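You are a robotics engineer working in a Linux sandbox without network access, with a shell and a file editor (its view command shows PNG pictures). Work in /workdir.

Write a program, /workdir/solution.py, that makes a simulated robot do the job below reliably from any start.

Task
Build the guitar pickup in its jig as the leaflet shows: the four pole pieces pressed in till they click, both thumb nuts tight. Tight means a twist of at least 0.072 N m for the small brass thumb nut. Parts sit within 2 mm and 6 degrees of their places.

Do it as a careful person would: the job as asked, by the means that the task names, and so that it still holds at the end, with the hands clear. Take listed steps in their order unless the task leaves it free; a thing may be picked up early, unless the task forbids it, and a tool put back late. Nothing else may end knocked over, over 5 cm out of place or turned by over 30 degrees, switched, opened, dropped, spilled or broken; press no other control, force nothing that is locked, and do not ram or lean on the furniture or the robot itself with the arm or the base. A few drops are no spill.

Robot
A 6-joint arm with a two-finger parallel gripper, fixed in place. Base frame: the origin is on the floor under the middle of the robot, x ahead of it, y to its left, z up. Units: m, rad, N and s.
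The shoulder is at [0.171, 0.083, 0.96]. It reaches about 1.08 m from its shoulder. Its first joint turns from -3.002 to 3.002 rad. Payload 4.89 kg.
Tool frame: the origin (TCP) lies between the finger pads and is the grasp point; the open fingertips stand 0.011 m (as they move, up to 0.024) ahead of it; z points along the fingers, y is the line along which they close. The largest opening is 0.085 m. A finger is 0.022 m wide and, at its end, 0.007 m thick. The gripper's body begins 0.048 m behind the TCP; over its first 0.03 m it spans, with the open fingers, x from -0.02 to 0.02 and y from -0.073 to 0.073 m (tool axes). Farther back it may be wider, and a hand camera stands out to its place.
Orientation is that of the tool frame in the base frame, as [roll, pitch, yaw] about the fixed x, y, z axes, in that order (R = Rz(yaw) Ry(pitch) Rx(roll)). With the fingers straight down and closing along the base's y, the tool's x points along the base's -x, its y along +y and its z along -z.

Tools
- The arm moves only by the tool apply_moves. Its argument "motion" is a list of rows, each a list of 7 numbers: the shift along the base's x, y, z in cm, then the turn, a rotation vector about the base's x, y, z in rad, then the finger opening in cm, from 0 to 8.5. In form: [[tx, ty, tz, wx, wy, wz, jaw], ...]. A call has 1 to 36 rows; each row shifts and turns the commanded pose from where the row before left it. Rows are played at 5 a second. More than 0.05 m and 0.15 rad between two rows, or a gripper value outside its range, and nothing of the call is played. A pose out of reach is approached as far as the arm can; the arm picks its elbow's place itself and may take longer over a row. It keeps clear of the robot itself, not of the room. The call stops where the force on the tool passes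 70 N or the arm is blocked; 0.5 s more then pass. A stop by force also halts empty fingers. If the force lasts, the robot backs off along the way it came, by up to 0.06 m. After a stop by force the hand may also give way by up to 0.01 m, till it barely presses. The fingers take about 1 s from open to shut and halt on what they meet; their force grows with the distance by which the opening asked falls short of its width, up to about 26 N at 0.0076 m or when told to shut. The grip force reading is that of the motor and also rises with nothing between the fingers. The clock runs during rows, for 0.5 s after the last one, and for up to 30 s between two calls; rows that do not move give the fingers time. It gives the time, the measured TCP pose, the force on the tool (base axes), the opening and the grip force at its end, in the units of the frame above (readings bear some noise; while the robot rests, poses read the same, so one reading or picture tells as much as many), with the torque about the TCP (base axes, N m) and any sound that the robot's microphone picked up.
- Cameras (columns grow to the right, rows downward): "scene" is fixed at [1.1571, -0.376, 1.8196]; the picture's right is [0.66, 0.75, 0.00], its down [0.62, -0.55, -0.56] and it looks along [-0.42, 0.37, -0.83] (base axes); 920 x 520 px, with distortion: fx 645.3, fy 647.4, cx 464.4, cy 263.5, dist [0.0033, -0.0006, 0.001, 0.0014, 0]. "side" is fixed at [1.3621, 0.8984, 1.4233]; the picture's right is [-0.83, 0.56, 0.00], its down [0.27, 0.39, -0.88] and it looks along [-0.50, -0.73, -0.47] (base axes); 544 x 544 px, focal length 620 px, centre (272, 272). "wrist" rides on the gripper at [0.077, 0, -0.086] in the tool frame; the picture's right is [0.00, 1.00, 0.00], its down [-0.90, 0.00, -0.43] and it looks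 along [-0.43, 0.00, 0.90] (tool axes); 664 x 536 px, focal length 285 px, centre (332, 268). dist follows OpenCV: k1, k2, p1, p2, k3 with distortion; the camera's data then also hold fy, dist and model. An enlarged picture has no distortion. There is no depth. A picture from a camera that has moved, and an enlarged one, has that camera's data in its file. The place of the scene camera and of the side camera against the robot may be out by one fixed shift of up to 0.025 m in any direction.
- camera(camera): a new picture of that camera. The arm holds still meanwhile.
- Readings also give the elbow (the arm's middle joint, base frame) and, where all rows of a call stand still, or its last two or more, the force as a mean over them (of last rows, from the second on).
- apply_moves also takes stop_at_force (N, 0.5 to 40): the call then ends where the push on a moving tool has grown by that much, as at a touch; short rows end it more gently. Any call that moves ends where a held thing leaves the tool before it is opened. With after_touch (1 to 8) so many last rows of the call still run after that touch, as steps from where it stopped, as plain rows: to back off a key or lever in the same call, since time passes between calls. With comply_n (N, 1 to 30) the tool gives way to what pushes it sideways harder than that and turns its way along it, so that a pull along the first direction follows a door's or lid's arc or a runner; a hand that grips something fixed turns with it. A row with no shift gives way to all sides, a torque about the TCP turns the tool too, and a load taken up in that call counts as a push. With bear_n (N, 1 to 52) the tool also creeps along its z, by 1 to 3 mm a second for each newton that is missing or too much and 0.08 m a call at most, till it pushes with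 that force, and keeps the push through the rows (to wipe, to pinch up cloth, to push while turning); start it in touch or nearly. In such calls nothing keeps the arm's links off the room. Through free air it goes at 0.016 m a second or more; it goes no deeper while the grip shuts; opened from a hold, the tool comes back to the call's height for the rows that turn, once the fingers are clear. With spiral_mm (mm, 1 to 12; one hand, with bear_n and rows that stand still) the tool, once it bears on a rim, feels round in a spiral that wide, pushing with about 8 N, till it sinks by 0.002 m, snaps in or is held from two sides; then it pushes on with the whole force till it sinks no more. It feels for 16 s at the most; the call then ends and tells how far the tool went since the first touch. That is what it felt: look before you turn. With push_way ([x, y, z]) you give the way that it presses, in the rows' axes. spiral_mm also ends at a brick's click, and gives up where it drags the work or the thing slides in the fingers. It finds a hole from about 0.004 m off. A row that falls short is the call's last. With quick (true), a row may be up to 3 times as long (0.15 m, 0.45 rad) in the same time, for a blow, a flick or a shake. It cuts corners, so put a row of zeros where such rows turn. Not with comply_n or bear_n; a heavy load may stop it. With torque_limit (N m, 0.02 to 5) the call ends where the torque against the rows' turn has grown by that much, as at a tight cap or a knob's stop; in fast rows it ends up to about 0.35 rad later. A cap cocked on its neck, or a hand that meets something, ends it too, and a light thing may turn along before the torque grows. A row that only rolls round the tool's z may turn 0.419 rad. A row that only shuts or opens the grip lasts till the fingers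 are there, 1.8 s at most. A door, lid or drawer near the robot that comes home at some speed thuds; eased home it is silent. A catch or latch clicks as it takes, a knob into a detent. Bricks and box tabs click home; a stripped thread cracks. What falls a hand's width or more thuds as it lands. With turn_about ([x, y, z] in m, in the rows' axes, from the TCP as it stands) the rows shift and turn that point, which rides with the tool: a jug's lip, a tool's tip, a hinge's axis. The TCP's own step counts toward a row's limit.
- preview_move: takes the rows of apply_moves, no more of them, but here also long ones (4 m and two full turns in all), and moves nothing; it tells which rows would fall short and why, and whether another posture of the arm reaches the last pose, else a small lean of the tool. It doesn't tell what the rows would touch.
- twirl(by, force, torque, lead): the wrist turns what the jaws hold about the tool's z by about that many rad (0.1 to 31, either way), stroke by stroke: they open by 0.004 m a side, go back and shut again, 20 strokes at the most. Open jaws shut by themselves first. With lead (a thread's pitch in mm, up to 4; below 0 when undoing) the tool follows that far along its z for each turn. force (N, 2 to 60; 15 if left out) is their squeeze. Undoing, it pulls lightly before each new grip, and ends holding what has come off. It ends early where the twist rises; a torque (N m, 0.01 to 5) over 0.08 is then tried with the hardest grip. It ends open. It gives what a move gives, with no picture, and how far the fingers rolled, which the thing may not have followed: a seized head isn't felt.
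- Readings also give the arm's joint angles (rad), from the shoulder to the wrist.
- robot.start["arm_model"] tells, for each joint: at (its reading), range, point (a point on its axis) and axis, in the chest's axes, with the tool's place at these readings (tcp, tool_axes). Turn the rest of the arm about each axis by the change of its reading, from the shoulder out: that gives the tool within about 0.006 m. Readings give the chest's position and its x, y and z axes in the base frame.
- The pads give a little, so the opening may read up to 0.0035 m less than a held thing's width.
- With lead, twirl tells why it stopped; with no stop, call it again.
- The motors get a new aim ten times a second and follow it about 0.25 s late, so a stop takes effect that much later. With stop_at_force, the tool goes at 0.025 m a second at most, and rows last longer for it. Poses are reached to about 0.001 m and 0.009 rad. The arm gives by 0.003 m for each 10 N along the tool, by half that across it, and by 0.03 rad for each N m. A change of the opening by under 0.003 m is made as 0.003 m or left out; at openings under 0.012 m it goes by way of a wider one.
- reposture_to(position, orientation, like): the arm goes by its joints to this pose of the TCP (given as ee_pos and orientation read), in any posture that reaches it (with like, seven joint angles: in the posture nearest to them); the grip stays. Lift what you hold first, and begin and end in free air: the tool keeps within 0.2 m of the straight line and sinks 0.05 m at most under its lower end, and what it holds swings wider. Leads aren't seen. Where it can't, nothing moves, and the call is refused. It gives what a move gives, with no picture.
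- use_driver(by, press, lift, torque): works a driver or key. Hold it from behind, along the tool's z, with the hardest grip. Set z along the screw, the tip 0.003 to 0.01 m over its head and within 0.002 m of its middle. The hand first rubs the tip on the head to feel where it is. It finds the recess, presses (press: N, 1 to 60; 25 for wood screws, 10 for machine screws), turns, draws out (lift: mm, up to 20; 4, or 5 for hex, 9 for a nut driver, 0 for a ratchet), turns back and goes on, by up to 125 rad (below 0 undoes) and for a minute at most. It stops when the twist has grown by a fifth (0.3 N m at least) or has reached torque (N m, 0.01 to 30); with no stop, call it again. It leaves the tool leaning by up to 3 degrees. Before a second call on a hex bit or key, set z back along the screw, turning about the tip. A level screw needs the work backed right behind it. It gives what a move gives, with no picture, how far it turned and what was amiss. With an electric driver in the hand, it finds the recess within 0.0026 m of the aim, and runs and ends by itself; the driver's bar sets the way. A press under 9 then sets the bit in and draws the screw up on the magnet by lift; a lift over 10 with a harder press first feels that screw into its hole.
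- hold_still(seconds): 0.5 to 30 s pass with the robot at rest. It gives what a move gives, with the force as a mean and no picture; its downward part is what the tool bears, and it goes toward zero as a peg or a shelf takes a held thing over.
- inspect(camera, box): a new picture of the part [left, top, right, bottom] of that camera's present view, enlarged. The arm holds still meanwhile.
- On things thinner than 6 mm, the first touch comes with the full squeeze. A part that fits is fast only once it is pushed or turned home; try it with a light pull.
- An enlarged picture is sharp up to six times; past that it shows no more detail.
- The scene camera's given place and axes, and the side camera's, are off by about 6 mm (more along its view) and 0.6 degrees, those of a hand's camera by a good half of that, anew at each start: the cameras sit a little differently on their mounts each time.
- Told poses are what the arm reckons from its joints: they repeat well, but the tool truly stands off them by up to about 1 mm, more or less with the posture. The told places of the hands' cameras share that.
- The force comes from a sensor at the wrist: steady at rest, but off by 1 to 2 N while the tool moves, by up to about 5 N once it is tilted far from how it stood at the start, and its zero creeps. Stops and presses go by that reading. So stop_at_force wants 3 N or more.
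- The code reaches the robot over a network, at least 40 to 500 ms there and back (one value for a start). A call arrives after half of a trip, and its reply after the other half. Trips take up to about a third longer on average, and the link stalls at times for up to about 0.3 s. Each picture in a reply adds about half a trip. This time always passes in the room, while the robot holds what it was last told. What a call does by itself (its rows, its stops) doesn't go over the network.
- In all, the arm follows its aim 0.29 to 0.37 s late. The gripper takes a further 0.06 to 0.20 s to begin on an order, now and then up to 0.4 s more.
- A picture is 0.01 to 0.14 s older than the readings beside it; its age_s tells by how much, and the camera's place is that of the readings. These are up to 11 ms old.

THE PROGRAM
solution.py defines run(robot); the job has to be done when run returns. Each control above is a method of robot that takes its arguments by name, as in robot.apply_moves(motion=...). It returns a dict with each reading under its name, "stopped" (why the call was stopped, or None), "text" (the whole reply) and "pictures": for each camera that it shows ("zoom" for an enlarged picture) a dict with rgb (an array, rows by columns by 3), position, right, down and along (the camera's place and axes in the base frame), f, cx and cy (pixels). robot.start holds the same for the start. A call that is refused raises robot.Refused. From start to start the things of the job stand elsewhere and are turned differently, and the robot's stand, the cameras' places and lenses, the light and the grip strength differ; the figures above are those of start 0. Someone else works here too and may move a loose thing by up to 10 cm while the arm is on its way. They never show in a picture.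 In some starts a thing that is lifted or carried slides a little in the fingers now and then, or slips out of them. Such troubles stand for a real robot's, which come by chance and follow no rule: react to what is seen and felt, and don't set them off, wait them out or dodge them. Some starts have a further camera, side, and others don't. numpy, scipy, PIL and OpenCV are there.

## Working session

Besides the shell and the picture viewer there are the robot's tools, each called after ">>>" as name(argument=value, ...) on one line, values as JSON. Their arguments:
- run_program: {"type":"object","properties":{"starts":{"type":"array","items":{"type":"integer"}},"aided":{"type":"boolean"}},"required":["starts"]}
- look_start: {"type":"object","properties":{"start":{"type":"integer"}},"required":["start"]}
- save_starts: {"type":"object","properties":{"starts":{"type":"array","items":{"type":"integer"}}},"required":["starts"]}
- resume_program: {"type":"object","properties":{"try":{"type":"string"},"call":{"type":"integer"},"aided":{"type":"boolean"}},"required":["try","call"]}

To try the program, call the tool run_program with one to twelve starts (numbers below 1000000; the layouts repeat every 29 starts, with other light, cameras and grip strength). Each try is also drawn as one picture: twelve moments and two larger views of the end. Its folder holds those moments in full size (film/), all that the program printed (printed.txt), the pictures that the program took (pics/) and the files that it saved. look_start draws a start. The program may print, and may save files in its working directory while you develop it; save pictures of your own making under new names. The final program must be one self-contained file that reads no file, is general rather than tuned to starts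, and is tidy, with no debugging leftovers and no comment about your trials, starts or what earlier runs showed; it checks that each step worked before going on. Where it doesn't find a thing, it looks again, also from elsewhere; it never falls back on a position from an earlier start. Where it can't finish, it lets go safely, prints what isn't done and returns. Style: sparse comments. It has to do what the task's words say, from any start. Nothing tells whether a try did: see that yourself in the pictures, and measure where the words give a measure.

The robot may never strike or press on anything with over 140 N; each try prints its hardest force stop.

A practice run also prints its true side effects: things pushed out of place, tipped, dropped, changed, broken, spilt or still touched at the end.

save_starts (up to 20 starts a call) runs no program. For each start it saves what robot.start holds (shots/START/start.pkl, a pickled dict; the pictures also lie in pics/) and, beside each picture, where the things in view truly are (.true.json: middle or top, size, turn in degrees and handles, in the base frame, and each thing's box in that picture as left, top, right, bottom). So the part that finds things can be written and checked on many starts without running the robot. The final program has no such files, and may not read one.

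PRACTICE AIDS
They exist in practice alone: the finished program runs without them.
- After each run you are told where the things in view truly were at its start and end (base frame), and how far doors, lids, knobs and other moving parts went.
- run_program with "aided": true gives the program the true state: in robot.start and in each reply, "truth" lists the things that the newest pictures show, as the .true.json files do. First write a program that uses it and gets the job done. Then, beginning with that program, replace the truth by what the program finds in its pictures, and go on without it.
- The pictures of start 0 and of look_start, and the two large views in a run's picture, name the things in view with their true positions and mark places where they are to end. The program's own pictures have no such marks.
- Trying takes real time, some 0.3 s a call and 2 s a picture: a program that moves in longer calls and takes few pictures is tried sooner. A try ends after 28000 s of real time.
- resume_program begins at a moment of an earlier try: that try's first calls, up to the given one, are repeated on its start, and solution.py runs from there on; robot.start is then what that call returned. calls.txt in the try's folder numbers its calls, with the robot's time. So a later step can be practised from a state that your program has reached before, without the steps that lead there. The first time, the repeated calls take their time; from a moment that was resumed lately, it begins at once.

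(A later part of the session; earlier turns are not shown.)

```bash
cd /workdir && cat src/a_geom.py src/b_model.py src/c_view.py
```

```text
"""Builds a guitar pickup in its jig. Lengths are in mm, poses are 4x4 matrices in the base frame."""
import collections
import functools
import itertools
import math

import cv2
import numpy as np
from scipy import ndimage
from scipy.optimize import least_squares
from scipy.spatial import cKDTree
from scipy.spatial.distance import cdist
from scipy.spatial.transform import Rotation

UP = np.array([0., 0., 1.])


# ---------------------------------------------------------------- geometry

def pose(at=(0, 0, 0), turn=(0, 0, 0)):
    T = np.eye(4)
    T[:3, :3] = Rotation.from_rotvec(turn).as_matrix()
    T[:3, 3] = at
    return T


def inv(T):
    out = np.eye(4)
    out[:3, :3] = T[:3, :3].T
    out[:3, 3] = -T[:3, :3].T @ T[:3, 3]
    return out


def carry(T, points):
    return np.asarray(points, float) @ T[:3, :3].T + T[:3, 3]


def shifted(T, by):
    return pose(by) @ T


def turned(T, turn, about=None):
    about = T[:3, 3] if about is None else np.asarray(about, float)
    return pose(about, turn) @ pose(-about) @ T


def rotvec(T):
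    return Rotation.from_matrix(T[:3, :3]).as_rotvec()


def difference(A, B):
    """Shift and turn, in base axes, that lead from B to A."""
    return np.r_[A[:3, 3] - B[:3, 3], rotvec(A @ inv(B))]


def norm(v):
    return float(np.linalg.norm(v))


def unit(v):
    return v / (np.linalg.norm(v, axis=-1, keepdims=True) + 1e-12)


def yaw_of(T):
    return math.atan2(T[1, 0], T[0, 0])


def tilt_of(T):
    return math.acos(np.clip(T[2, 2], -1, 1))


def wrap(angle, period=2 * math.pi):
    return (angle + period / 2) % period - period / 2


def turn_between(a, b):
    axis = np.cross(a, b)
    return unit(axis) * math.atan2(norm(axis), np.dot(a, b))


def rounded(length, width, radius=0., x=0., y=0.):
    corners = []
    for k, (sx, sy) in enumerate(((1, 1), (-1, 1), (-1, -1), (1, -1))):
        a = (k + np.linspace(0, 1, 7 if radius else 1)) * math.pi / 2
        corners.append(np.c_[x + sx * (length / 2 - radius) + radius * np.cos(a),
                             y + sy * (width / 2 - radius) + radius * np.sin(a)])
    return np.vstack(corners)


def circle(diameter, x=0.):
    return rounded(diameter, diameter, diameter / 2, x)


def trace(outline, step):
    """Evenly spread points of a closed outline, with their tangents."""
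    ring = np.vstack([outline, outline[:1]])
    run = np.r_[0, np.cumsum(np.linalg.norm(np.diff(ring, axis=0), axis=1))]
    count = max(20, round(run[-1] / step))
    at = (np.arange(count) + .5) * run[-1] / count
    here, ahead, behind = (np.c_[np.interp((at + d) % run[-1], run, ring[:, 0]),
                                 np.interp((at + d) % run[-1], run, ring[:, 1])] for d in (0, .3, -.3))
    return here, unit(ahead - behind)


class Shape:
    """A solid of upright prisms (outline, foot, top), holes (outline, foot, top) and rods (x, diameter, foot, top)."""
    CELL = .25

    def __init__(self, prisms, holes=(), rods=(), step=2.):
        self.rods = rods
        solids = list(prisms) + [(circle(d, x), z0, z1) for x, d, z0, z1 in rods]
        corners = np.vstack([o for o, _, _ in solids])
        self.lo = np.r_[corners.min(0), min(s[1] for s in solids)]
        self.hi = np.r_[corners.max(0), max(s[2] for s in solids)]
        self.middle = (self.lo + self.hi) / 2
        self.radius = norm(self.hi - self.lo) / 2
        size = np.ceil((self.hi - self.lo)[:2] / self.CELL).astype(int) + 9
        self.foot, self.top = np.full(size, np.inf), np.full(size, -np.inf)
        for outline, z0, z1 in solids:
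            inner = self._cells(outline)
            self.foot[inner] = np.minimum(self.foot[inner], z0)
            self.top[inner] = np.maximum(self.top[inner], z1)
        for outline, z0, _ in holes:
            self.top[self._cells(outline)] = z0
        self.core = ndimage.minimum_filter(self.top, 3)
        edges = []
        for outline, z0, z1 in list(prisms) + [(o[::-1], z0, z1) for o, z0, z1 in holes]:
            p, t = trace(outline, step)
            flat = np.zeros(len(p))
            for z, face in ((z1, 1), (z0, -1)):
                edges.append(np.c_[p, flat + z, t, flat, t[:, 1], -t[:, 0], flat, flat + face])
        edges = np.vstack(edges)
        free = ~self.inside(edges[:, :3] + .8 * edges[:, 6:9] - .3 * edges[:, 9:] * UP)
        self.edges = edges[free]
        self.cloud = self._surface(solids)
        self.body = self._interior()

    def _cells(self, outline):
        mask = np.zeros(self.top.shape, np.uint8)
        corners = ((outline - self.lo[:2]) / self.CELL + 4)[:, ::-1]
        return cv2.fillPoly(mask, [np.round(corners * 16).astype(np.int32)], 1, shift=4) > 0

    def index(self, p):
        cell = np.round((p[..., :2] - self.lo[:2]) / self.CELL + 4).astype(int)
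        return np.clip(cell[..., 0], 0, len(self.top) - 1), np.clip(cell[..., 1], 0, self.top.shape[1] - 1)

    def _surface(self, solids):
        walls = [np.c_[p, np.full(len(p), z)] for outline, z0, z1 in solids for p in [trace(outline, 2.)[0]]
                 for z in np.linspace(z0, z1, 2 + int((z1 - z0) / 4))]
        grid = np.stack(np.meshgrid(*(np.arange(self.lo[k] + 1.5, self.hi[k], 3.) for k in (0, 1))), -1).reshape(-1, 2)
        foot, top = self.foot[self.index(grid)], self.top[self.index(grid)]
        return np.vstack(walls + [np.c_[grid, z][top > foot] for z in (foot, top)] + [self.edges[self.edges[:, 9] > 0, :3]])

    def _interior(self, depth=1.2, count=800):
        points = np.random.default_rng(0).uniform(self.lo, self.hi, (40 * count, 3))
        around = depth * np.vstack([np.eye(3), -np.eye(3)])
        return points[self.inside(points[:, None] + around).all(1)][:count]

    def inside(self, p):
        cell = self.index(p)
        return (p[..., 2] < self.core[cell] - .2) & (p[..., 2] > self.foot[cell] + .05)

    def hides(self, points, eye):
        """Which of the points this solid hides from the eye; all in its own frame."""
        way = unit(eye - points)
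        with np.errstate(divide='ignore', invalid='ignore'):
            a, b = (self.lo - points) / way, (self.hi - points) / way
        near = np.fmax(np.fmin(a, b).max(1), .5)
        far = np.fmax(a, b).min(1)
        hidden = far > near
        reach = near[hidden, None] + (far - near)[hidden, None] * np.linspace(.02, .98, 14)
        hidden[hidden] = self.inside(points[hidden, None] + reach[..., None] * way[hidden, None]).any(1)
        return hidden

    def contour(self, eye):
        """Points and tangents of the edges that show from the eye."""
        p, t, side, face = self.edges[:, :3], self.edges[:, 3:6], self.edges[:, 6:9], self.edges[:, 9]
        way = unit(eye - p)
        shows = ((way * side).sum(1) > .05) | (way[:, 2] * face > 0)
        points, tangents = [p[shows]], [t[shows]]
        for x, diameter, z0, z1 in self.rods:
            axis = np.array([[x, 0, z] for z in np.arange(z0 + 1.5, z1 - 1, 1.5)])
            across = unit(np.cross(UP, eye - axis[0])) * diameter / 2
            points += [axis + across, axis - across]
            tangents.append(np.tile(UP, (2 * len(axis), 1)))
        points, tangents = np.vstack(points), np.vstack(tangents)
        shows = ~self.hides(points, eye)
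        return points[shows], tangents[shows]


# ---------------------------------------------------------------- the hand

def tip_reach(gap):
    """How far the fingertips stand ahead of the TCP."""
    return math.sqrt(56. ** 2 - (gap / 2 - 6.8) ** 2) - 31.9


def hand_outline(gap):
    """Corner pairs of boxes, in the tool frame, that cover what the camera sees of the hand."""
    tip, inner = tip_reach(gap), gap / 2
    boxes = [((-11.7, inner - .3, tip - 38), (11.7, inner + 8, tip + 2)),
             ((-9, inner + 6, tip - 38), (9, inner + 16, tip - 9)),
             ((-18, inner + 1, tip - 52), (18, inner + 32, tip - 35)),
             ((-20, min(inner, 20), -75), (20, max(inner + 33, 61), tip - 50))]
    boxes += [((lo[0], -hi[1], lo[2]), (hi[0], -lo[1], hi[2])) for lo, hi in boxes]
    return boxes + [((-32, -38, -90), (32, 38, -52))]


def hand_steps(shut, wide):
    """The hand's underside while the fingers go from one opening to the other: x from and to, |y| from and to, z."""
    tip, inner, outer = tip_reach(shut), shut / 2, wide / 2
    return np.array([(-11, 11, inner, outer + 6.8, tip), (-11, 11, inner, outer + 12.3, tip - 5.3),
                     (-11, 11, inner, outer + 17, tip - 15), (-20, 20, -9, outer + 33, tip - 35),
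                     (-22, 22, -9, max(outer + 33, 60), -46), (-42, 42, -9, 45, -74), (0, 105, -9, 45, -60)])


@functools.cache
def underside(shut, wide):
    def spread(a, b):
        return np.linspace(a, b, 2 + int((b - a) / 10))

    return np.array([(x, side * y, z) for x0, x1, y0, y1, z in hand_steps(shut, wide)
                     for x in spread(x0, x1) for y in spread(max(y0, 0), y1) for side in (1, -1)])


def hand_points(tool, shut, wide):
    return carry(tool, underside(round(shut), round(wide)))


def headroom(tool, points, shut, wide, margin):
    """How far the hand can advance along its fingers before it comes to one of the points."""
    x, y, z = carry(inv(tool), points).T
    y, room = abs(y), 999.
    for x0, x1, y0, y1, bottom in hand_steps(shut, wide):
        under = (x > x0 - margin) & (x < x1 + margin) & (y > y0 - margin) & (y < y1 + margin)
        room = min(room, z[under].min(initial=999.) - bottom)
    return room


MOUNT = pose((76.9, 0, -85.4), (0, -.4442, 0)) @ pose(turn=(0, 0, math.pi / 2))
DOWN = pose(turn=(0, math.pi, 0))


def hand_pose(at, yaw=0., lean=(0, 0, 0)):
    """Fingers down; at yaw 0 the camera is on the robot's side."""
    return pose(at, lean) @ pose(turn=(0, 0, yaw)) @ DOWN


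def yaw_and_lean(T):
    lean = turn_between(UP, -T[:3, 2])
    return yaw_of(pose(turn=-lean) @ T @ inv(DOWN)), lean


def between(A, B, share):
    return hand_pose(*(a + (b - a) * share for a, b in zip((A[:3, 3], *yaw_and_lean(A)), (B[:3, 3], *yaw_and_lean(B)))))


# ---------------------------------------------------------------- the things

NAMES = {'base': 'base plate', 'pole': 'pole piece', 'coil': 'coil', 'fibre': 'fibre plate', 'cover': 'cover',
         'ring': 'mounting ring', 'nut': 'thumb nut', 'rack': 'rack of pole pieces'}
POLE_X, STUD_X, RACK_X = (-22.5, -7.5, 7.5, 22.5), (-50, 50), (-54, -18, 18, 54)


def bores(diameter, places, top):
    return [(circle(diameter, x), 0, top) for x in places]


def bracket(side):
    return side * np.array([(34.2, -23.9), (66.9, -23.9), (66.9, 23.9), (34.2, 23.9),
                            (34.2, 15.8), (58.8, 15.8), (58.8, -15.8), (34.2, -15.8)])


SHAPES = {
    'base': Shape([(rounded(116, 30, 3), 0, 4.9)], bores(6.5, POLE_X, 4.9), [(x, 4, 4.9, 30) for x in STUD_X]),
    'pole': Shape([(circle(4.4), 0, 26)], rods=[(0, 6, .5, 25.5)]),
    'coil': Shape([(rounded(68.6, 21.7, 10.85), 0, 11)], [(rounded(53, 7.8, 3.9), 0, 11)]),
    'fibre': Shape([(rounded(69, 22, 5.2), 0, 3)], bores(7.15, POLE_X, 3)),
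    'cover': Shape([(rounded(79, 29.6, 5), 0, 21.5), (rounded(114, 16, 3), 0, 12)],
                   bores(7.35, POLE_X, 21.5) + bores(4.9, STUD_X, 12)),
    'ring': Shape([(rounded(124, 46, 6), 0, 5)], [(rounded(80.6, 31.3, 2), 0, 5)] + bores(5, STUD_X, 5)),
    'nut': Shape([(circle(14.5), 4.7, 13.8), (circle(9), 0, 4.7)], bores(4.6, [0], 13.8),
                 [(0, 14.5, 4.7, 13.8), (0, 9, 0, 4.7)]),
    'stud': Shape([(circle(4), 7.9, 8)], rods=[(0, 4, 0, 7.9)]),
    'jig': Shape([(rounded(155.3, 55.7), 0, 7.8)] + [(bracket(side), 7.8, 12.4) for side in (1, -1)]),
    'rack': Shape([(rounded(140, 24), 0, 11.8)], [(circle(6.8, x), 4.5, 11.8) for x in RACK_X]),
    'rest': Shape([(rounded(58, 44), 0, 2.8)] + [(rounded(7.8, 44, 0, x), 2.8, 9.9) for x in (-24, 24)]),
}
SHAPES['jig'].body = SHAPES['jig'].body[SHAPES['jig'].body[:, 2] > 8]

# Colour against the bench's wood, as logs of red to green, green to blue and brightness; then the spread of each.
COLOURS = {
    'base': ((-.08, -.25, -1.13), (.06, .1, .35)),
    'pole': ((-.05, -.17, -.5), (.07, .12, .45)),
    'coil': ((.53, .52, -.8), (.15, .2, .55)),
    'fibre': ((.85, -.08, -1.), (.15, .12, .45)),
    'cover': ((-.05, -.02, .2), (.06, .07, .18)),
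    'ring': ((.31, .11, -.69), (.08, .11, .3)),
    'nut': ((.15, .58, -.15), (.12, .2, .6)),
    'jig': ((.14, -.1, -.9), (.08, .1, .35)),
    'rack': ((.09, .14, -.18), (.05, .07, .2)),
    'rest': ((.07, .12, -.1), (.05, .07, .2)),
}
PLATES, ROUND, FIXTURES = ('base', 'fibre', 'ring'), ('pole', 'nut'), ('jig', 'rack', 'rest')
REVERSIBLE = ('pole', 'coil', 'fibre', 'ring')
QUARTER = math.pi / 2

# The rolls about its own x at which a part comes to rest, and from how far past such a roll it falls back to it.
LIES = {'base': (0, 2.11), 'pole': (0, QUARTER), 'coil': (0, QUARTER), 'fibre': (0,), 'cover': (0, QUARTER, math.pi),
        'ring': (0,), 'nut': (0, QUARTER, math.pi)}
TIPS = {'base': 1.15, 'pole': 0, 'coil': .85, 'fibre': 1.1, 'cover': .7, 'ring': 1.1, 'nut': 0}


def lowest(shape, T):
    return carry(T, shape.cloud)[:, 2].min()


@functools.cache
def resting(kind, roll):
    """A thing's pose where it lies at that roll on the plane z = 0, with its middle over the origin."""
    T = pose(turn=(roll, 0, 0))
    return shifted(T, -np.r_[carry(T, SHAPES[kind].middle)[:2], lowest(SHAPES[kind], T)])


def end_for_end(kind, T):
    return T @ turned(np.eye(4), (0, math.pi, 0), SHAPES[kind].middle)


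def tidied(kind, T):
    """Of the poses that look alike, the most upright one, with its y pointing upward if it has toppled."""
    if kind in REVERSIBLE and T[2, 2] < 0:
        T = end_for_end(kind, T)
    return T @ pose(turn=(0, 0, math.atan2(-T[2, 0], T[2, 1]) if kind in ROUND else math.pi * (T[2, 1] < -.5)))


def nearest_lie(kind, T):
    return min(LIES.get(kind, (0,)), key=lambda roll: abs(roll - tilt_of(T)))


class Hold:
    """Two faces to grip; their frame lies midway between their upper brims, with y across them."""

    def __init__(self, brim, width, half_length, height, overlap=0., roll=0., turn=0., cost=0.):
        self.frame = pose(brim, (-roll, 0, 0)) @ pose(turn=(0, 0, turn))
        self.width, self.half_length, self.height, self.depth, self.cost = width, half_length, height, height + overlap, cost


HOLDS = {
    'base': [Hold((0, 0, 4.9), 30, 55, 4.9, .5), Hold((0, 15, 2.45), 4.9, 35, 12, roll=QUARTER)]
    + [Hold((x, 0, 30), 4, 2, 13, turn=QUARTER, cost=4) for x in STUD_X],
    'pole': [Hold((0, 0, 26), 6, 2, 9), Hold((0, 0, 13), 6, 11, 3, .5, QUARTER, QUARTER),
             Hold((0, 1, 13), 26, 1, 3, 1.5, QUARTER, cost=1)],
    'coil': [Hold((0, 0, 11), 21.7, 23, 8), Hold((0, 0, 11), 68.6, 2, 8, turn=QUARTER, cost=.7),
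             Hold((0, 10.85, 5.5), 11, 23, 10, roll=QUARTER)],
    'fibre': [Hold((0, 0, 3), 22, 29, 3, .7), Hold((0, 0, 3), 69, 6, 3, .7, turn=QUARTER, cost=.7),
              Hold((0, 11, 1.5), 3, 29, 8, roll=QUARTER)],
    'cover': [Hold((0, 0, 21.5), 29.6, 34, 12.5), Hold((0, 0, 21.5), 79, 9, 8, turn=QUARTER, cost=3),
              Hold((0, 14.8, 10.75), 21.5, 34, 12, roll=QUARTER), Hold((0, 0, 0), 29.6, 34, 12, roll=math.pi)],
    'ring': [Hold((0, 0, 5), 46, 56, 5, .7), Hold((0, 23, 2.5), 5, 56, 9, roll=QUARTER)]
    + [Hold((x, 0, 5), 21.7, 3, 5, .7, turn=QUARTER, cost=3) for x in (-51.15, 51.15)],
    'nut': [Hold((0, 0, 13.8), 14.7, 2, 6.8), Hold((0, 0, 9.2), 14.7, 4, 5, roll=QUARTER, turn=QUARTER),
            Hold((0, 2, 6.9), 13.8, 3, 6, roll=QUARTER, cost=1), Hold((0, 0, 4.7), 14.7, 2, 7, roll=math.pi)],
}

# Where, in a toppled round part's frame, the pads' lower corner goes to turn it by a right angle; and the hand's lean.
CORNERS = {('pole', QUARTER): (0, -3, 20), ('nut', QUARTER): (0, -7.25, 13), ('nut', math.pi): (0, 2.5, 13.8)}
TIPPING_LEAN = 1.

# Height of a part's place over the base plate's underside; how far above that it first meets what guides it;
# and how far above that it may be let go.
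Seat = collections.namedtuple('Seat', 'height rim slack')
SEATS = {'base': Seat(0, 4.5, 1.8), 'pole': Seat(1, 4, 2.6), 'coil': Seat(5, 22, 4), 'fibre': Seat(16, 11, 3),
         'cover': Seat(5, 25, 1.8), 'ring': Seat(17, 13, 3), 'nut': Seat(22, 8, 6.2)}
JIG_FLOOR, POLE_IN_RACK = 8.1, 4.5


# ---------------------------------------------------------------- pictures

class View:
    """A picture of the hand camera, with the tool's pose and opening at that time."""
    BLURS = (1., 2., 4.)

    def __init__(self, picture, tool, gap, mount):
        self.rgb, self.tool, self.gap = picture['rgb'], tool, gap
        self.f, self.centre = picture['f'], np.array([picture['cx'], picture['cy']]) - .5
        self.fields = {}
        self.remount(mount)

    def remount(self, mount):
        self.camera = self.tool @ mount
        self.eye, self.to_camera = self.camera[:3, 3], inv(self.camera)
        self.free = np.ones(self.rgb.shape[:2], np.uint8)
        for lo, hi in hand_outline(self.gap):
            corners = carry(self.tool, list(itertools.product(*zip(lo, hi))))
            cv2.fillConvexPoly(self.free, cv2.convexHull(self.project(corners).astype(np.int32)), 0)

    def project(self, points):
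        q = carry(self.to_camera, points)
        return self.f * q[..., :2] / np.maximum(q[..., 2:], 1.) + self.centre

    def rays(self, pixels):
        q = (np.asarray(pixels, float) - self.centre) / self.f
        return np.concatenate([q, np.ones_like(q[..., :1])], -1) @ self.camera[:3, :3].T

    def on_level(self, pixels, z):
        rays = self.rays(pixels)
        return self.eye + rays * (z - self.eye[2]) / rays[..., 2:]

    def sees(self, points):
        u, v = np.moveaxis(np.round(self.project(points)).astype(int), -1, 0)
        h, w = self.free.shape
        return (u > 2) & (v > 2) & (u < w - 3) & (v < h - 3) & (self.free[v.clip(0, h - 1), u.clip(0, w - 1)] > 0)

    def sample(self, image, pixels):
        grid = np.asarray(pixels, np.float32)
        return cv2.remap(image, grid if grid.ndim == 3 else grid[None], None, cv2.INTER_LINEAR,
                         borderMode=cv2.BORDER_REPLICATE)

    def tones(self):
        """Each pixel's colour against that of the bench's wood."""
        r, g, b = np.moveaxis(np.log(cv2.GaussianBlur(self.rgb, (0, 0), 1).astype(np.float32) + 8), -1, 0)
        tones = np.dstack([r - g, g - b, g])
        some = tones[::4, ::4][self.free[::4, ::4] > 0]
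        wood = np.array([.2, .34, np.percentile(some[:, 2], 75)])
        for spread in (2, 1.5, 1, 1):
            weight = np.exp(-np.square((some - wood) / (.06, .12, .3) / spread).sum(1) / 2) + 1e-9
            wood = weight @ some / weight.sum()
        return tones - wood.astype(np.float32)

    def beside_edges(self, solids):
        """A mask that blanks out the solids' edges."""
        mask = np.ones_like(self.free)
        for shape, T in solids:
            points, tangents = shape.contour(carry(inv(T), self.eye))
            ends = np.stack([self.project(carry(T, points + side * tangents)) for side in (-1.1, 1.1)], 1)
            width = max(2, round(1.8 * self.f / norm(T[:3, 3] - self.eye)))
            cv2.polylines(mask, list(np.round(ends.clip(-1e4, 1e4)).astype(np.int32)), False, 0, width)
        return mask

    def field(self, blur):
        if blur not in self.fields:
            self.fields[blur] = edge_field(self.rgb, blur)
        return self.fields[blur]

    def edges_near(self, pixels, normals, span):
        """Offset along each normal of the likeliest edge within span pixels, and its strength."""
        blur = min(self.BLURS, key=lambda b: abs(math.log(b * 5 / span)))
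        steps = np.linspace(-1, 1, 13)
        field = self.sample(self.field(blur), pixels[:, None] + (steps * span)[:, None] * normals[:, None])
        nx, ny = normals[:, :1], normals[:, 1:]
        power = np.sqrt(np.maximum(field[..., 0] * (nx * nx - ny * ny) + field[..., 1] * 2 * nx * ny, 0))
        before, here, after = power[:, :-2], power[:, 1:-1], power[:, 2:]
        clarity = here ** 2 / (here ** 2 + FAINT_EDGE ** 2) * ((here >= before) & (here > after))
        rows, best = np.arange(len(pixels)), (clarity * np.exp(-1.5 * steps[1:-1] ** 2)).argmax(1)
        before, here, after = before[rows, best], here[rows, best], after[rows, best]
        between = np.clip((after - before) / (2 * np.maximum(2 * here - before - after, 1e-9)), -.5, .5)
        return (best - 5 + between) * span / 6, clarity[rows, best]


FAINT_EDGE = .1


def edge_field(rgb, blur):
    """Colour gradient as a vector of doubled angle; its length is the squared step height."""
    level = cv2.GaussianBlur(np.log(rgb.astype(np.float32) + 25), (0, 0), blur)
    gx, gy = (cv2.Sobel(level, -1, k, 1 - k, scale=math.hypot(blur, 1) * 2.5 / 8) for k in (1, 0))
    return np.dstack([(gx * gx - gy * gy).sum(2), (2 * gx * gy).sum(2)])


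def likeness(tones, kind):
    usual, spread = np.array(COLOURS[kind], np.float32)
    return np.exp(-np.square((tones - usual) / spread).sum(-1) / 4)


def in_sight(points, view, others):
    shows = view.sees(points)
    for other, at in others:
        back = inv(at)
        shows[shows] = ~other.hides(carry(back, points[shows]), carry(back, view.eye))
    return shows


def visible_edges(shape, T, view, others=()):
    """The edges of a shape at T that the view can show, and the count of those that face it."""
    points, tangents = shape.contour(carry(inv(T), view.eye))
    shows = in_sight(carry(T, points), view, others)
    return points[shows], tangents[shows], len(points)


def measure_edges(T, view, points, tangents, span, slide=(0, 0)):
    """For each edge point: miss in mm, clarity, image normal, and how the miss changes with a shift of the point."""
    world = carry(T, points)
    pixels = view.project(world)
    along = unit(view.project(world + .1 * tangents @ T[:3, :3].T) - pixels)
    normals = np.c_[-along[:, 1], along[:, 0]]
    q = carry(view.to_camera, world)
    scale = view.f / np.maximum(q[:, 2], 1.)
    offset, clarity = view.edges_near(pixels + np.outer(scale, slide), normals, max(span * scale.mean(), 2.5))
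    slope = np.c_[normals, -(normals * q[:, :2]).sum(1) / q[:, 2]] @ view.camera[:3, :3].T
    return offset / scale, clarity, normals, slope


# How far a fit may stray, along and about the base's axes.
FREE, LEVEL = np.array([20, 20, 20, .7, .7, .7]), np.array([20, 20, .1, .001, .001, .7])
STEADY, UPRIGHT = np.array([3, 3, .1, .004, .004, .05]), np.array([3, 3, .1, .002, .002, .002])
COARSE, FINE = (4, 3, 2, 1.5, 1, 1), (2, 1.4, 1, .7, .5, .5)
Match = collections.namedtuple('Match', 'pose score scores')


def fit(shape, T, views, spans=FINE, leeway=FREE, others=(), axes=np.eye(3)):
    """Moves the shape from T onto the edges in the views. A view's score is the share of the edges that it bears out."""
    first, slides, scores = T, np.zeros((len(views), 2)), np.zeros(len(views))
    ranges = np.array([norm(T[:3, 3] - view.eye) for view in views])
    stiffness = np.diag(1 / np.square(np.r_[leeway, np.repeat(.1 + ranges / 1500, 2)]))
    stiffness[:6, :6] = np.kron(np.eye(2), axes) @ stiffness[:6, :6] @ np.kron(np.eye(2), axes.T)
    for k, span in enumerate(spans):
        if k % 3 == 0:
            seen = [visible_edges(shape, T, view, others) for view in views]
        H, g = stiffness, -stiffness @ np.r_[difference(T, first), slides.ravel()]
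        for n, (view, (points, tangents, count)) in enumerate(zip(views, seen)):
            scores[n] = 0
            if len(points) < 8:
                continue
            miss, clarity, normals, slope = measure_edges(T, view, points, tangents, span, slides[n])
            pixel = ranges[n] / view.f
            width = max(span * .3, pixel * .8)
            weight = clarity / (1 + (miss / width) ** 2) ** 2 / (2 * width) ** 2
            J = np.zeros((len(points), len(g)))
            J[:, :3], J[:, 3:6] = slope, np.cross(points @ T[:3, :3].T, slope)
            J[:, 6 + 2 * n:8 + 2 * n] = normals
            H, g = H + J.T @ (J * weight[:, None]), g + J.T @ (weight * miss)
            scores[n] = (clarity * np.exp(-(miss / max(.35, pixel)) ** 2)).sum() / max(len(points), count * .55)
        step = np.linalg.solve(H, g)
        T, slides = turned(shifted(T, step[:3]), step[3:6]), slides + step[6:].reshape(-1, 2)
    return Match(T, np.sort(scores)[-2:].mean(), scores)


def best(matches):
    return max(matches, key=lambda match: match.score)
```

```bash
cd /workdir && cat src/e_calib.py src/f_find.py src/g_scene.py
```

```text
# ---------------------------------------------------------------- where the camera really sits

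def landmarks(views):
    """Pairs of sight lines, in camera axes, to marks that two of the views share."""
    finder, found, pairs = cv2.SIFT_create(1500, contrastThreshold=.012), [], []
    for view in views:
        grey = cv2.GaussianBlur(cv2.cvtColor(view.rgb, cv2.COLOR_RGB2GRAY), (0, 0), .7)
        marks, looks = finder.detectAndCompute(grey, view.free)
        if len(marks) > 10:
            pixels = np.array([mark.pt for mark in marks]) - .25
            found.append((view, unit(np.c_[(pixels - view.centre) / view.f, np.ones(len(pixels))]), looks))
    for (a, rays_a, looks_a), (b, rays_b, looks_b) in itertools.combinations(found, 2):
        same = [m for m, rival in cv2.BFMatcher().knnMatch(looks_a, looks_b, k=2) if m.distance < .75 * rival.distance]
        if norm(a.eye - b.eye) > 40:
            pairs.append((a, rays_a[[m.queryIdx for m in same]], b, rays_b[[m.trainIdx for m in same]]))
    return pairs


def triangulate(pairs, mount):
    """The marks' places, and by how much (in mm at 250 mm) their sight lines pass each other."""
    points, misses = [], []
    for a, rays_a, b, rays_b in pairs:
        A, B = a.tool @ mount, b.tool @ mount
        rays_a, rays_b, baseline = rays_a @ A[:3, :3].T, rays_b @ B[:3, :3].T, B[:3, 3] - A[:3, 3]
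        normal = np.cross(rays_a, rays_b)
        depth = (np.cross(baseline, rays_b) * normal).sum(1) / (np.square(normal).sum(1) + 1e-12)
        points.append(A[:3, 3] + rays_a * depth[:, None])
        misses.append(unit(normal) @ baseline / np.maximum(abs(depth), 100) * 250)
    return np.vstack(points), np.concatenate(misses)


def commonest_height(points, within):
    z = np.sort(points[:, 2])
    level = z[(np.searchsorted(z, z + within) - np.searchsorted(z, z - within)).argmax()]
    return float(np.median(z[abs(z - level) < within]))


def calibrate(pairs):
    """The mount that makes the sight lines meet. Its shift along the tool stays unknown."""
    def mount_of(x):
        return turned(shifted(MOUNT, (x[0], x[1], 0)), x[2:] / 1000)

    def misfit(x, scale):
        misses = triangulate(pairs, mount_of(x))[1]
        return np.r_[misses / np.hypot(misses, 2 * scale), x / (4, 4, 12, 12, 12)]

    x = np.zeros(5)
    for scale in (3, 1, .4, .2):
        x = least_squares(misfit, x, args=(scale,)).x
    return mount_of(x)


# ---------------------------------------------------------------- finding things

@functools.cache
def template(kind, roll):
    """How a lying thing shows from about above: edge points by height with their normals' angles, and points on and around it."""
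    shape, T = SHAPES[kind], resting(kind, roll)
    edges = []
    for azimuth in np.arange(6) * math.pi / 3:
        way = np.array([.3 * math.cos(azimuth), .3 * math.sin(azimuth), 1])
        points, tangents = shape.contour(carry(inv(T), 900 * way))
        tangents = tangents @ T[:3, :3].T
        tangents -= np.outer(tangents[:, 2], way)
        edges.append(np.c_[carry(T, points), np.arctan2(tangents[:, 0], -tangents[:, 1])])
    edges = np.vstack(edges)
    band = (edges[:, 2].max() - edges[:, 2]) // 4.5
    rims = [edges[band == k] for k in np.unique(band) if np.mean(band == k) > .08]
    grid = np.mgrid[-90:90, -90:90, :1].reshape(3, -1).T
    apart = cKDTree(carry(T, shape.cloud)[:, :2]).query(grid[:, :2], distance_upper_bound=5)[0]
    return rims, carry(T, shape.body), grid[abs(apart - 4) < .6]


class Plan:
    """The views, laid over each other as seen from straight above, without the edges of the known solids."""

    def __init__(self, views, bench, lo, hi, cell=1.5, known=()):
        self.views, self.bench, self.cell = views, bench, cell
        self.grid = np.stack(np.meshgrid(*(np.arange(lo[k], hi[k], cell) for k in (0, 1))), -1)
        self.smooth = [cv2.GaussianBlur(view.rgb, (0, 0), .5 * cell * view.f / (view.eye[2] - bench)) for view in views]
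        self.unexplained = [view.beside_edges(known) for view in views]
        self.layers = {}

    def layer(self, height):
        """Edges and colours of a plane over the bench, with each view's share in them."""
        height = round(height / 2) * 2
        if height not in self.layers:
            points = np.dstack([self.grid, np.full(self.grid.shape[:2], self.bench + height)])
            seen = np.array([ndimage.binary_erosion(view.sees(points), iterations=2) for view in self.views])
            shares = (seen / np.maximum(seen.sum(0), 1.3)).astype(np.float32)
            edges, tones = 0, []
            for view, smooth, unexplained, share in zip(self.views, self.smooth, self.unexplained, shares):
                pixels = view.project(points)
                field = edge_field(view.sample(smooth, pixels), .8) * view.sample(unexplained, pixels)[..., None]
                edges = edges + field * (share / (np.linalg.norm(field, axis=-1) + .15 ** 2))[..., None]
                tones.append(view.sample(view.tones, pixels))
            self.layers[height] = edges, np.array(tones), shares
        return self.layers[height]

    def stencil(self, points, weights, yaw, half):
        image = np.zeros((2 * half + 1,) * 2, np.float32)
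        cells = np.round(carry(pose(turn=(0, 0, yaw)), points[:, :3])[:, :2] / self.cell).astype(int) + half
        np.add.at(image, (cells[:, 1], cells[:, 0]), weights)
        return cv2.GaussianBlur(image, (0, 0), .7)

    def cells(self, points):
        cells = np.round((np.asarray(points)[..., :2] - self.grid[0, 0]) / self.cell).astype(int)
        return cells[..., 1].clip(0, len(self.grid) - 1), cells[..., 0].clip(0, self.grid.shape[1] - 1)

    def distance_from(self, points):
        empty = np.ones(self.grid.shape[:2], bool)
        empty[self.cells(points)] = False
        return ndimage.distance_transform_edt(empty) * self.cell

    def bare(self):
        """Where nothing but the bench's wood shows."""
        edges, tones, shares = self.layer(0)
        wood = ((abs(tones - (0, 0, -.1)) < (.13, .22, .5)).all(-1) * shares).sum(0)
        busy = cv2.GaussianBlur(np.linalg.norm(edges, axis=-1), (0, 0), 6)
        return (cv2.GaussianBlur(wood, (0, 0), 5) > .55) & (busy < .22)

    def scores(self, kind, roll, floor, taken):
        """How well a thing fits at each place by its edges and its colour, beside the points that are taken; and at which yaw."""
        shape, (rims, body, around) = SHAPES[kind], template(kind, roll)
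        count, half = sum(map(len, rims)), int((shape.radius + 6) / self.cell) + 2
        clear = (self.distance_from(taken) > (1.6 if kind == 'pole' else 3)).astype(np.float32)
        _, tones, shares = self.layer(floor + body[:, 2].mean())
        colour = (likeness(tones, kind) * shares).sum(0) * (1 if kind in PLATES else .4 * clear)
        fields = [[field * clear for field in cv2.split(self.layer(floor + rim[:, 2].mean())[0])] for rim in rims]
        halves = 1 if roll == 0 or kind in REVERSIBLE else 2
        steps = 1 if kind in ROUND and roll != QUARTER else max(int(shape.radius * 1.2 / self.cell), 8) * halves
        scores, yaws = np.full(colour.shape, -1.), np.zeros(colour.shape)
        for yaw in np.linspace(0, halves * math.pi, steps, endpoint=False):
            patch = self.stencil(body, 1 / len(body), yaw, half) - self.stencil(around, .7 / len(around), yaw, half)
            score = cv2.filter2D(colour, -1, patch)
            for rim, pair in zip(rims, fields):
                for field, part in zip(pair, (np.cos, np.sin)):
                    score += cv2.filter2D(field, -1, self.stencil(rim, part(2 * (rim[:, 3] + yaw)) / count, yaw, half))
            if kind not in PLATES:
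                score /= np.maximum(cv2.filter2D(clear, -1, self.stencil(np.vstack(rims), 1 / count, yaw, half)), .5) ** .7
            yaws[score > scores] = yaw
            scores = np.maximum(scores, score)
        return scores, yaws

    def peaks(self, scores, count, apart):
        scores = scores.copy()
        for _ in range(count):
            cell = np.unravel_index(scores.argmax(), scores.shape)
            yield cell
            scores[np.linalg.norm(self.grid - self.grid[cell], axis=-1) < max(10, apart)] = -9

    def guess(self, kind, roll, floor, cell, yaw):
        return pose((*self.grid[cell], self.bench + floor), (0, 0, yaw)) @ resting(kind, roll)


def views_of(shape, T, views):
    """The views that show most of a shape, the steepest first."""
    points = carry(T, shape.body)
    shares = [view.sees(points).mean() for view in views]
    rank = [share + unit(view.eye - T[:3, 3])[2] for view, share in zip(views, shares)]
    return [views[k] for k in np.argsort(rank)[::-1] if shares[k] > .4][:4]


def colour_score(kind, T, views, others):
    points, scores = carry(T, SHAPES[kind].body), [0]
    for view in views:
        shows = in_sight(points, view, others)
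        alike = likeness(view.sample(view.tones, view.project(points))[0], kind)
        scores.append(alike[shows].sum() / max(shows.sum(), len(points) / 2))
    return max(scores)


def levelled(kind, T, floor):
    """The pose in which a thing rests on a level floor, nearest to T."""
    middle = carry(T, SHAPES[kind].middle)
    return pose((*middle[:2], floor), (0, 0, yaw_of(T))) @ resting(kind, nearest_lie(kind, T))


def fit_leaning(kind, T, views, bench):
    """Tries the ways in which a thing may lean on something, about where it shows at T."""
    shape, eye = SHAPES[kind], views[0].eye
    pivot = shape.body.mean(0)
    middle, tries = carry(T, pivot), []
    pitches = (0,) if kind in ROUND and nearest_lie(kind, T) == QUARTER else (0, .2, -.2, .42, -.42)
    for roll, pitch in itertools.product((0, .2, -.2, .45, -.45, .7, -.7), pitches):
        R = (pose(turn=(0, 0, yaw_of(T))) @ pose(turn=(0, pitch, 0)) @ pose(turn=(nearest_lie(kind, T) + roll, 0, 0))
             @ pose(-pivot))
        z = max(bench - lowest(shape, R), middle[2] + 2)
        at = eye + (middle - eye) * (z - eye[2]) / (middle[2] - eye[2])
        spans = COARSE[2:] if kind in ROUND else (6,) + COARSE[:-1]
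        tries.append(fit(shape, shifted(R, at), views[:1], spans, FREE * (1, 1, .3, .3, .3, 1)))
    tries.sort(key=lambda match: -match.score)
    return best(fit(shape, match.pose, views, COARSE[2 * (kind in ROUND):] + FINE) for match in tries[:5])


def footing(kind, T, bench, others):
    """Whether the bench or the others hold a thing in this pose, and what share of it lies inside them."""
    cloud, body = carry(T, SHAPES[kind].cloud), carry(T, SHAPES[kind].body)
    level = min(abs(tilt_of(T) - roll) for roll in LIES[kind]) < .12
    borne, inside = level and cloud[:, 2].min() < bench + 2.5, body[:, 2] < bench - 1
    for other, at in others:
        borne |= cKDTree(carry(at, other.cloud)).query(cloud)[0].min() < 3
        inside |= other.inside(carry(inv(at), body))
    return borne, inside.mean()


def match_near(kind, guess, views, bench, others):
    """The best pose of a thing near a guess; its score falls where it floats or cuts into something."""
    shape = SHAPES[kind]
    views = views_of(shape, guess, views)
    others = [(s, T) for s, T in others if norm(T[:3, 3] - guess[:3, 3]) < s.radius + shape.radius + 40]
    if not views:
        return Found(guess, 0, 0)
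    spans = COARSE[2 * (kind == 'pole'):] + FINE
    if kind == 'nut' and nearest_lie(kind, guess) == QUARTER:
        spun = (turned(guess, yaw * UP, carry(guess, shape.middle)) for yaw in np.arange(16) * math.pi / 8)
        guess = best(fit(shape, T, views, spans, LEVEL + (0, 0, 2, 0, 0, 0)) for T in spun).pose
    matches = [fit(shape, levelled(kind, guess, bench), views, spans, LEVEL, others)]
    raised = lowest(shape, guess) > bench + 2 or abs(tilt_of(guess) - nearest_lie(kind, guess)) > .05
    may_lean = kind not in FIXTURES and (kind in PLATES or raised or matches[0].score < .6)
    if may_lean and colour_score(kind, guess, views, ()) > .15:
        match = best([fit_leaning(kind, guess, views, bench), fit(shape, guess, views, spans)])
        T = tidied(kind, match.pose)
        level = levelled(kind, T, 0)
        if norm(rotvec(T @ inv(level))) < (.15 if kind in ROUND else .05):
            floor = carry(T, shape.middle)[2] - carry(level, shape.middle)[2]
            if floor < bench + 1.5:
                match = fit(shape, shifted(level, bench * UP), views, spans, LEVEL, others)
            elif kind in ROUND:
                match = fit(shape, shifted(level, floor * UP), views, FINE, LEVEL + (0, 0, 5, 0, 0, 0), others)
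        if lowest(shape, match.pose) < bench + 48:
            matches.append(match)
    found = []
    for match in matches:
        borne, inside = footing(kind, match.pose, bench, others) if kind not in FIXTURES else (True, 0)
        doubt = .12 * (not borne and kind not in PLATES) + max(inside - .1, 0)
        found.append(Found(tidied(kind, match.pose), match.score - doubt, colour_score(kind, match.pose, views, others)))
    return best(found)


Found = collections.namedtuple('Found', 'pose score colour')


def convincing(kind, found, fallen=False):
    score = found.score + .13 * fallen
    alike = score > (.4 if kind in FIXTURES else .45) and score + found.colour > (.85 if kind == 'jig' else 1.05)
    return alike or found.score > .66 and found.colour > .05


# ---------------------------------------------------------------- what is on the bench

class Thing:
    def __init__(self, kind, at, racked=False, fallen=False):
        self.kind, self.shape, self.pose = kind, SHAPES[kind], at
        self.loose, self.racked, self.fallen = kind not in FIXTURES, racked, fallen

    @property
    def cloud(self):
        return carry(self.pose, self.shape.cloud)

    @property
    def middle(self):
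        return carry(self.pose, self.shape.middle)

    def lies_under(self, other):
        """Whether the other thing reaches over this one."""
        mine, its = carry(self.pose, self.shape.body), other.cloud
        apart, nearest = cKDTree(mine[:, :2]).query(its[:, :2])
        over = apart < 1.5
        return over.sum() > 2 and np.median(its[over, 2] - mine[nearest[over], 2]) > 1


class Scene:
    COUNTS = {'jig': 1, 'rack': 1, 'base': 1, 'fibre': 1, 'ring': 1, 'cover': 1, 'coil': 1, 'nut': 2, 'rest': 3, 'pole': 4}

    def __init__(self):
        self.things, self.bench, self.plan, self.bare, self.first_views = [], None, None, None, []
        self.clutter = self.bumps = self.first_points = np.empty((0, 3))

    def all(self, kind):
        return [thing for thing in self.things if thing.kind == kind]

    def missing(self, kind):
        return self.COUNTS[kind] - len(self.all(kind))

    def solids(self, *without):
        return [(thing.shape, thing.pose) for thing in self.things if thing not in without]

    def points(self, *without):
        return np.vstack([thing.cloud for thing in self.things if thing not in without] + [np.empty((0, 3))])

    def obstacles(self, near, *without):
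        points = np.vstack([self.points(*without), self.bumps])
        return points[np.linalg.norm(points[:, :2] - near[:2], axis=1) < 140]

    def roof(self, floor, *without):
        """A function that tells how far some points have to rise to pass over the floor and the things."""
        tops = np.vstack([self.points(*without), self.bumps, np.zeros(3)])
        corner = tops[:, :2].min(0) - 16
        heights = np.full(((tops[:, :2].max(0) - corner) // 2).astype(int) + 9, float(floor))

        def cells(points):
            return tuple(np.clip((points[:, :2] - corner) // 2, 0, np.subtract(heights.shape, 1)).astype(int).T)

        np.maximum.at(heights, cells(tops), tops[:, 2])
        heights = ndimage.maximum_filter(heights, 7)
        return lambda points: (heights[cells(points)] - points[:, 2]).max()

    def known(self, kind, T, *without):
        middle = carry(T, SHAPES[kind].middle)
        return any(norm(thing.middle - middle) < thing.shape.radius / 2 for thing in self.all(kind) if thing not in without)

    def search(self, plan, kinds):
        """Adds the missing things of these kinds where they stand the right way up."""
        for kind in filter(self.missing, kinds):
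            floor, spare = (6, 1) if kind in PLATES else (0, 3)
            scores, yaws = plan.scores(kind, 0, floor, np.vstack([self.points(), self.clutter]))
            matches = [match_near(kind, plan.guess(kind, 0, floor, cell, yaws[cell]), plan.views, self.bench, self.solids())
                       for cell in plan.peaks(scores, self.missing(kind) + spare, SHAPES[kind].radius / 3)]
            for found in sorted(matches, key=lambda found: -found.score):
                if convincing(kind, found) and self.missing(kind) and not self.known(kind, found.pose):
                    self.things.append(Thing(kind, found.pose))

    def seek(self, kind, views, lo, hi, *without):
        """Where a part may lie, any way up and on top of anything; the likeliest first."""
        small, solids, points = kind in ROUND, self.solids(*without), self.points(*without)
        plan = Plan(views, self.bench, lo, hi, .75 if small else 1.5, solids)
        earlier = Plan(self.first_views, self.bench, lo, hi, plan.cell) if kind == 'pole' else None
        heights = points[:, 2] - self.bench
        top = heights[((points[:, :2] > lo) & (points[:, :2] < hi)).all(1)].max(initial=0)
        floors = [floor for floor in ((0, 8, 12, 18, 24, 30, 35) if small else (0, 9, 20, 33)) if floor < top + 2]
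        ranked = []
        for roll in LIES[kind]:
            maps = []
            for floor in floors:
                taken = np.vstack([points[heights > floor + 3], self.clutter])
                scores, yaws = plan.scores(kind, roll, floor, taken)
                stale = np.zeros_like(scores)
                if earlier:
                    stale = earlier.scores(kind, roll, floor, np.vstack([taken, self.first_points]))[0].clip(0)
                    stale = ndimage.maximum_filter(stale, 3)
                borne = not floor or plan.distance_from(points[heights > floor - 4]) < SHAPES[kind].radius
                maps.append((scores - .7 * stale - .2 * (1 - borne), yaws, stale))
            scores, yaws, stale = np.array(maps).swapaxes(0, 1)
            for cell in plan.peaks(scores.max(0), 3, SHAPES[kind].radius / 3):
                for level in np.argsort(-scores[:, cell[0], cell[1]])[:2]:
                    guess = plan.guess(kind, roll, floors[level], cell, yaws[level][cell])
                    found = match_near(kind, guess, views, self.bench, solids)
                    found = found._replace(score=found.score - max(stale[level][cell] - .3, 0))
                    ranked.append((found.score + (found.colour + scores[level][cell]) / 2, found))
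        distinct = []
        for _, found in sorted(ranked, key=lambda entry: -entry[0]):
            if all(norm(carry(found.pose, SHAPES[kind].middle) - carry(other.pose, SHAPES[kind].middle)) > 8 for other in distinct):
                distinct.append(found)
        return distinct

    def note_clutter(self, marks, cell=6.):
        """Roofs over whatever else stands up from the bench, a little wider than its marks show it."""
        marks = marks[(abs(marks[:, 2] - self.bench - 160) < 130) & (abs(marks[:, :2]) < 1400).all(1)]
        marks = marks[cKDTree(self.points()[:, :2]).query(marks[:, :2])[0] > 20]
        marks = np.unique(np.round(marks / cell), axis=0) * cell
        marks = marks[cKDTree(marks).query_ball_point(marks, 25, return_length=True) >= 4]
        if len(marks):
            corner = marks[:, :2].min(0) - 15 * cell
            cells = np.round((marks[:, :2] - corner) / cell).astype(int)
            roof = np.zeros(cells.max(0) + 16)
            np.maximum.at(roof, tuple(cells.T), marks[:, 2])
            roof = ndimage.grey_closing(roof, 13)
            distance, nearest = ndimage.distance_transform_edt(roof == 0, cell, return_indices=True)
            covered = distance <= 20
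            places, heights = np.argwhere(covered) * cell + corner, roof[tuple(nearest)][covered] + 8 - self.bench
            self.clutter = np.vstack([np.c_[places, self.bench + heights * share] for share in (1, .67, .33)])

    def note_bare(self, plan):
        """The bench is also bare under the loose parts that lie flat on it."""
        flat = [thing.cloud for thing in self.things if thing.loose and tilt_of(thing.pose) < .05
                and thing.pose[2, 3] < self.bench + 1.5]
        self.plan, self.bare = plan, plan.bare() | (plan.distance_from(np.vstack(flat + [np.zeros(3)])) < 18)

    def raise_by(self, rise):
        self.bench += rise
        self.clutter = self.clutter + rise * UP
        for thing in self.things:
            thing.pose = shifted(thing.pose, rise * UP)

    def free_spots(self, half_length, room, near, *without):
        """Places and yaws where a thing can lie on the bare bench with room around it, the best first."""
        plan = self.plan
        space = np.minimum(plan.distance_from(np.vstack([self.points(*without), self.bumps])),
                           ndimage.distance_transform_edt(np.pad(self.bare, 1))[1:-1, 1:-1] * plan.cell + 10)
        places = plan.grid[::7, ::7].reshape(-1, 2)
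        aloof = cKDTree(np.vstack([self.clutter, np.zeros(3)])[:, :2]).query(places)[0]
        spots = []
        for yaw in np.arange(4) * math.pi / 4:
            along = np.outer(np.linspace(-half_length, half_length, 7), (math.cos(yaw), math.sin(yaw)))
            least = space[plan.cells(places[:, None] + along)].min(1)
            cost = (np.linalg.norm(places - near[:2], axis=1) + 8 * np.maximum(room + 10 - least, 0)
                    + 30 * np.maximum(room - least, 0) + 3 * np.maximum(140 - aloof, 0))
            spots += [(c, *place, yaw) for c, place in zip(cost[least > room - 8], places[least > room - 8])]
        return (pose((x, y, self.bench), (0, 0, yaw)) for _, x, y, yaw in sorted(spots))
```

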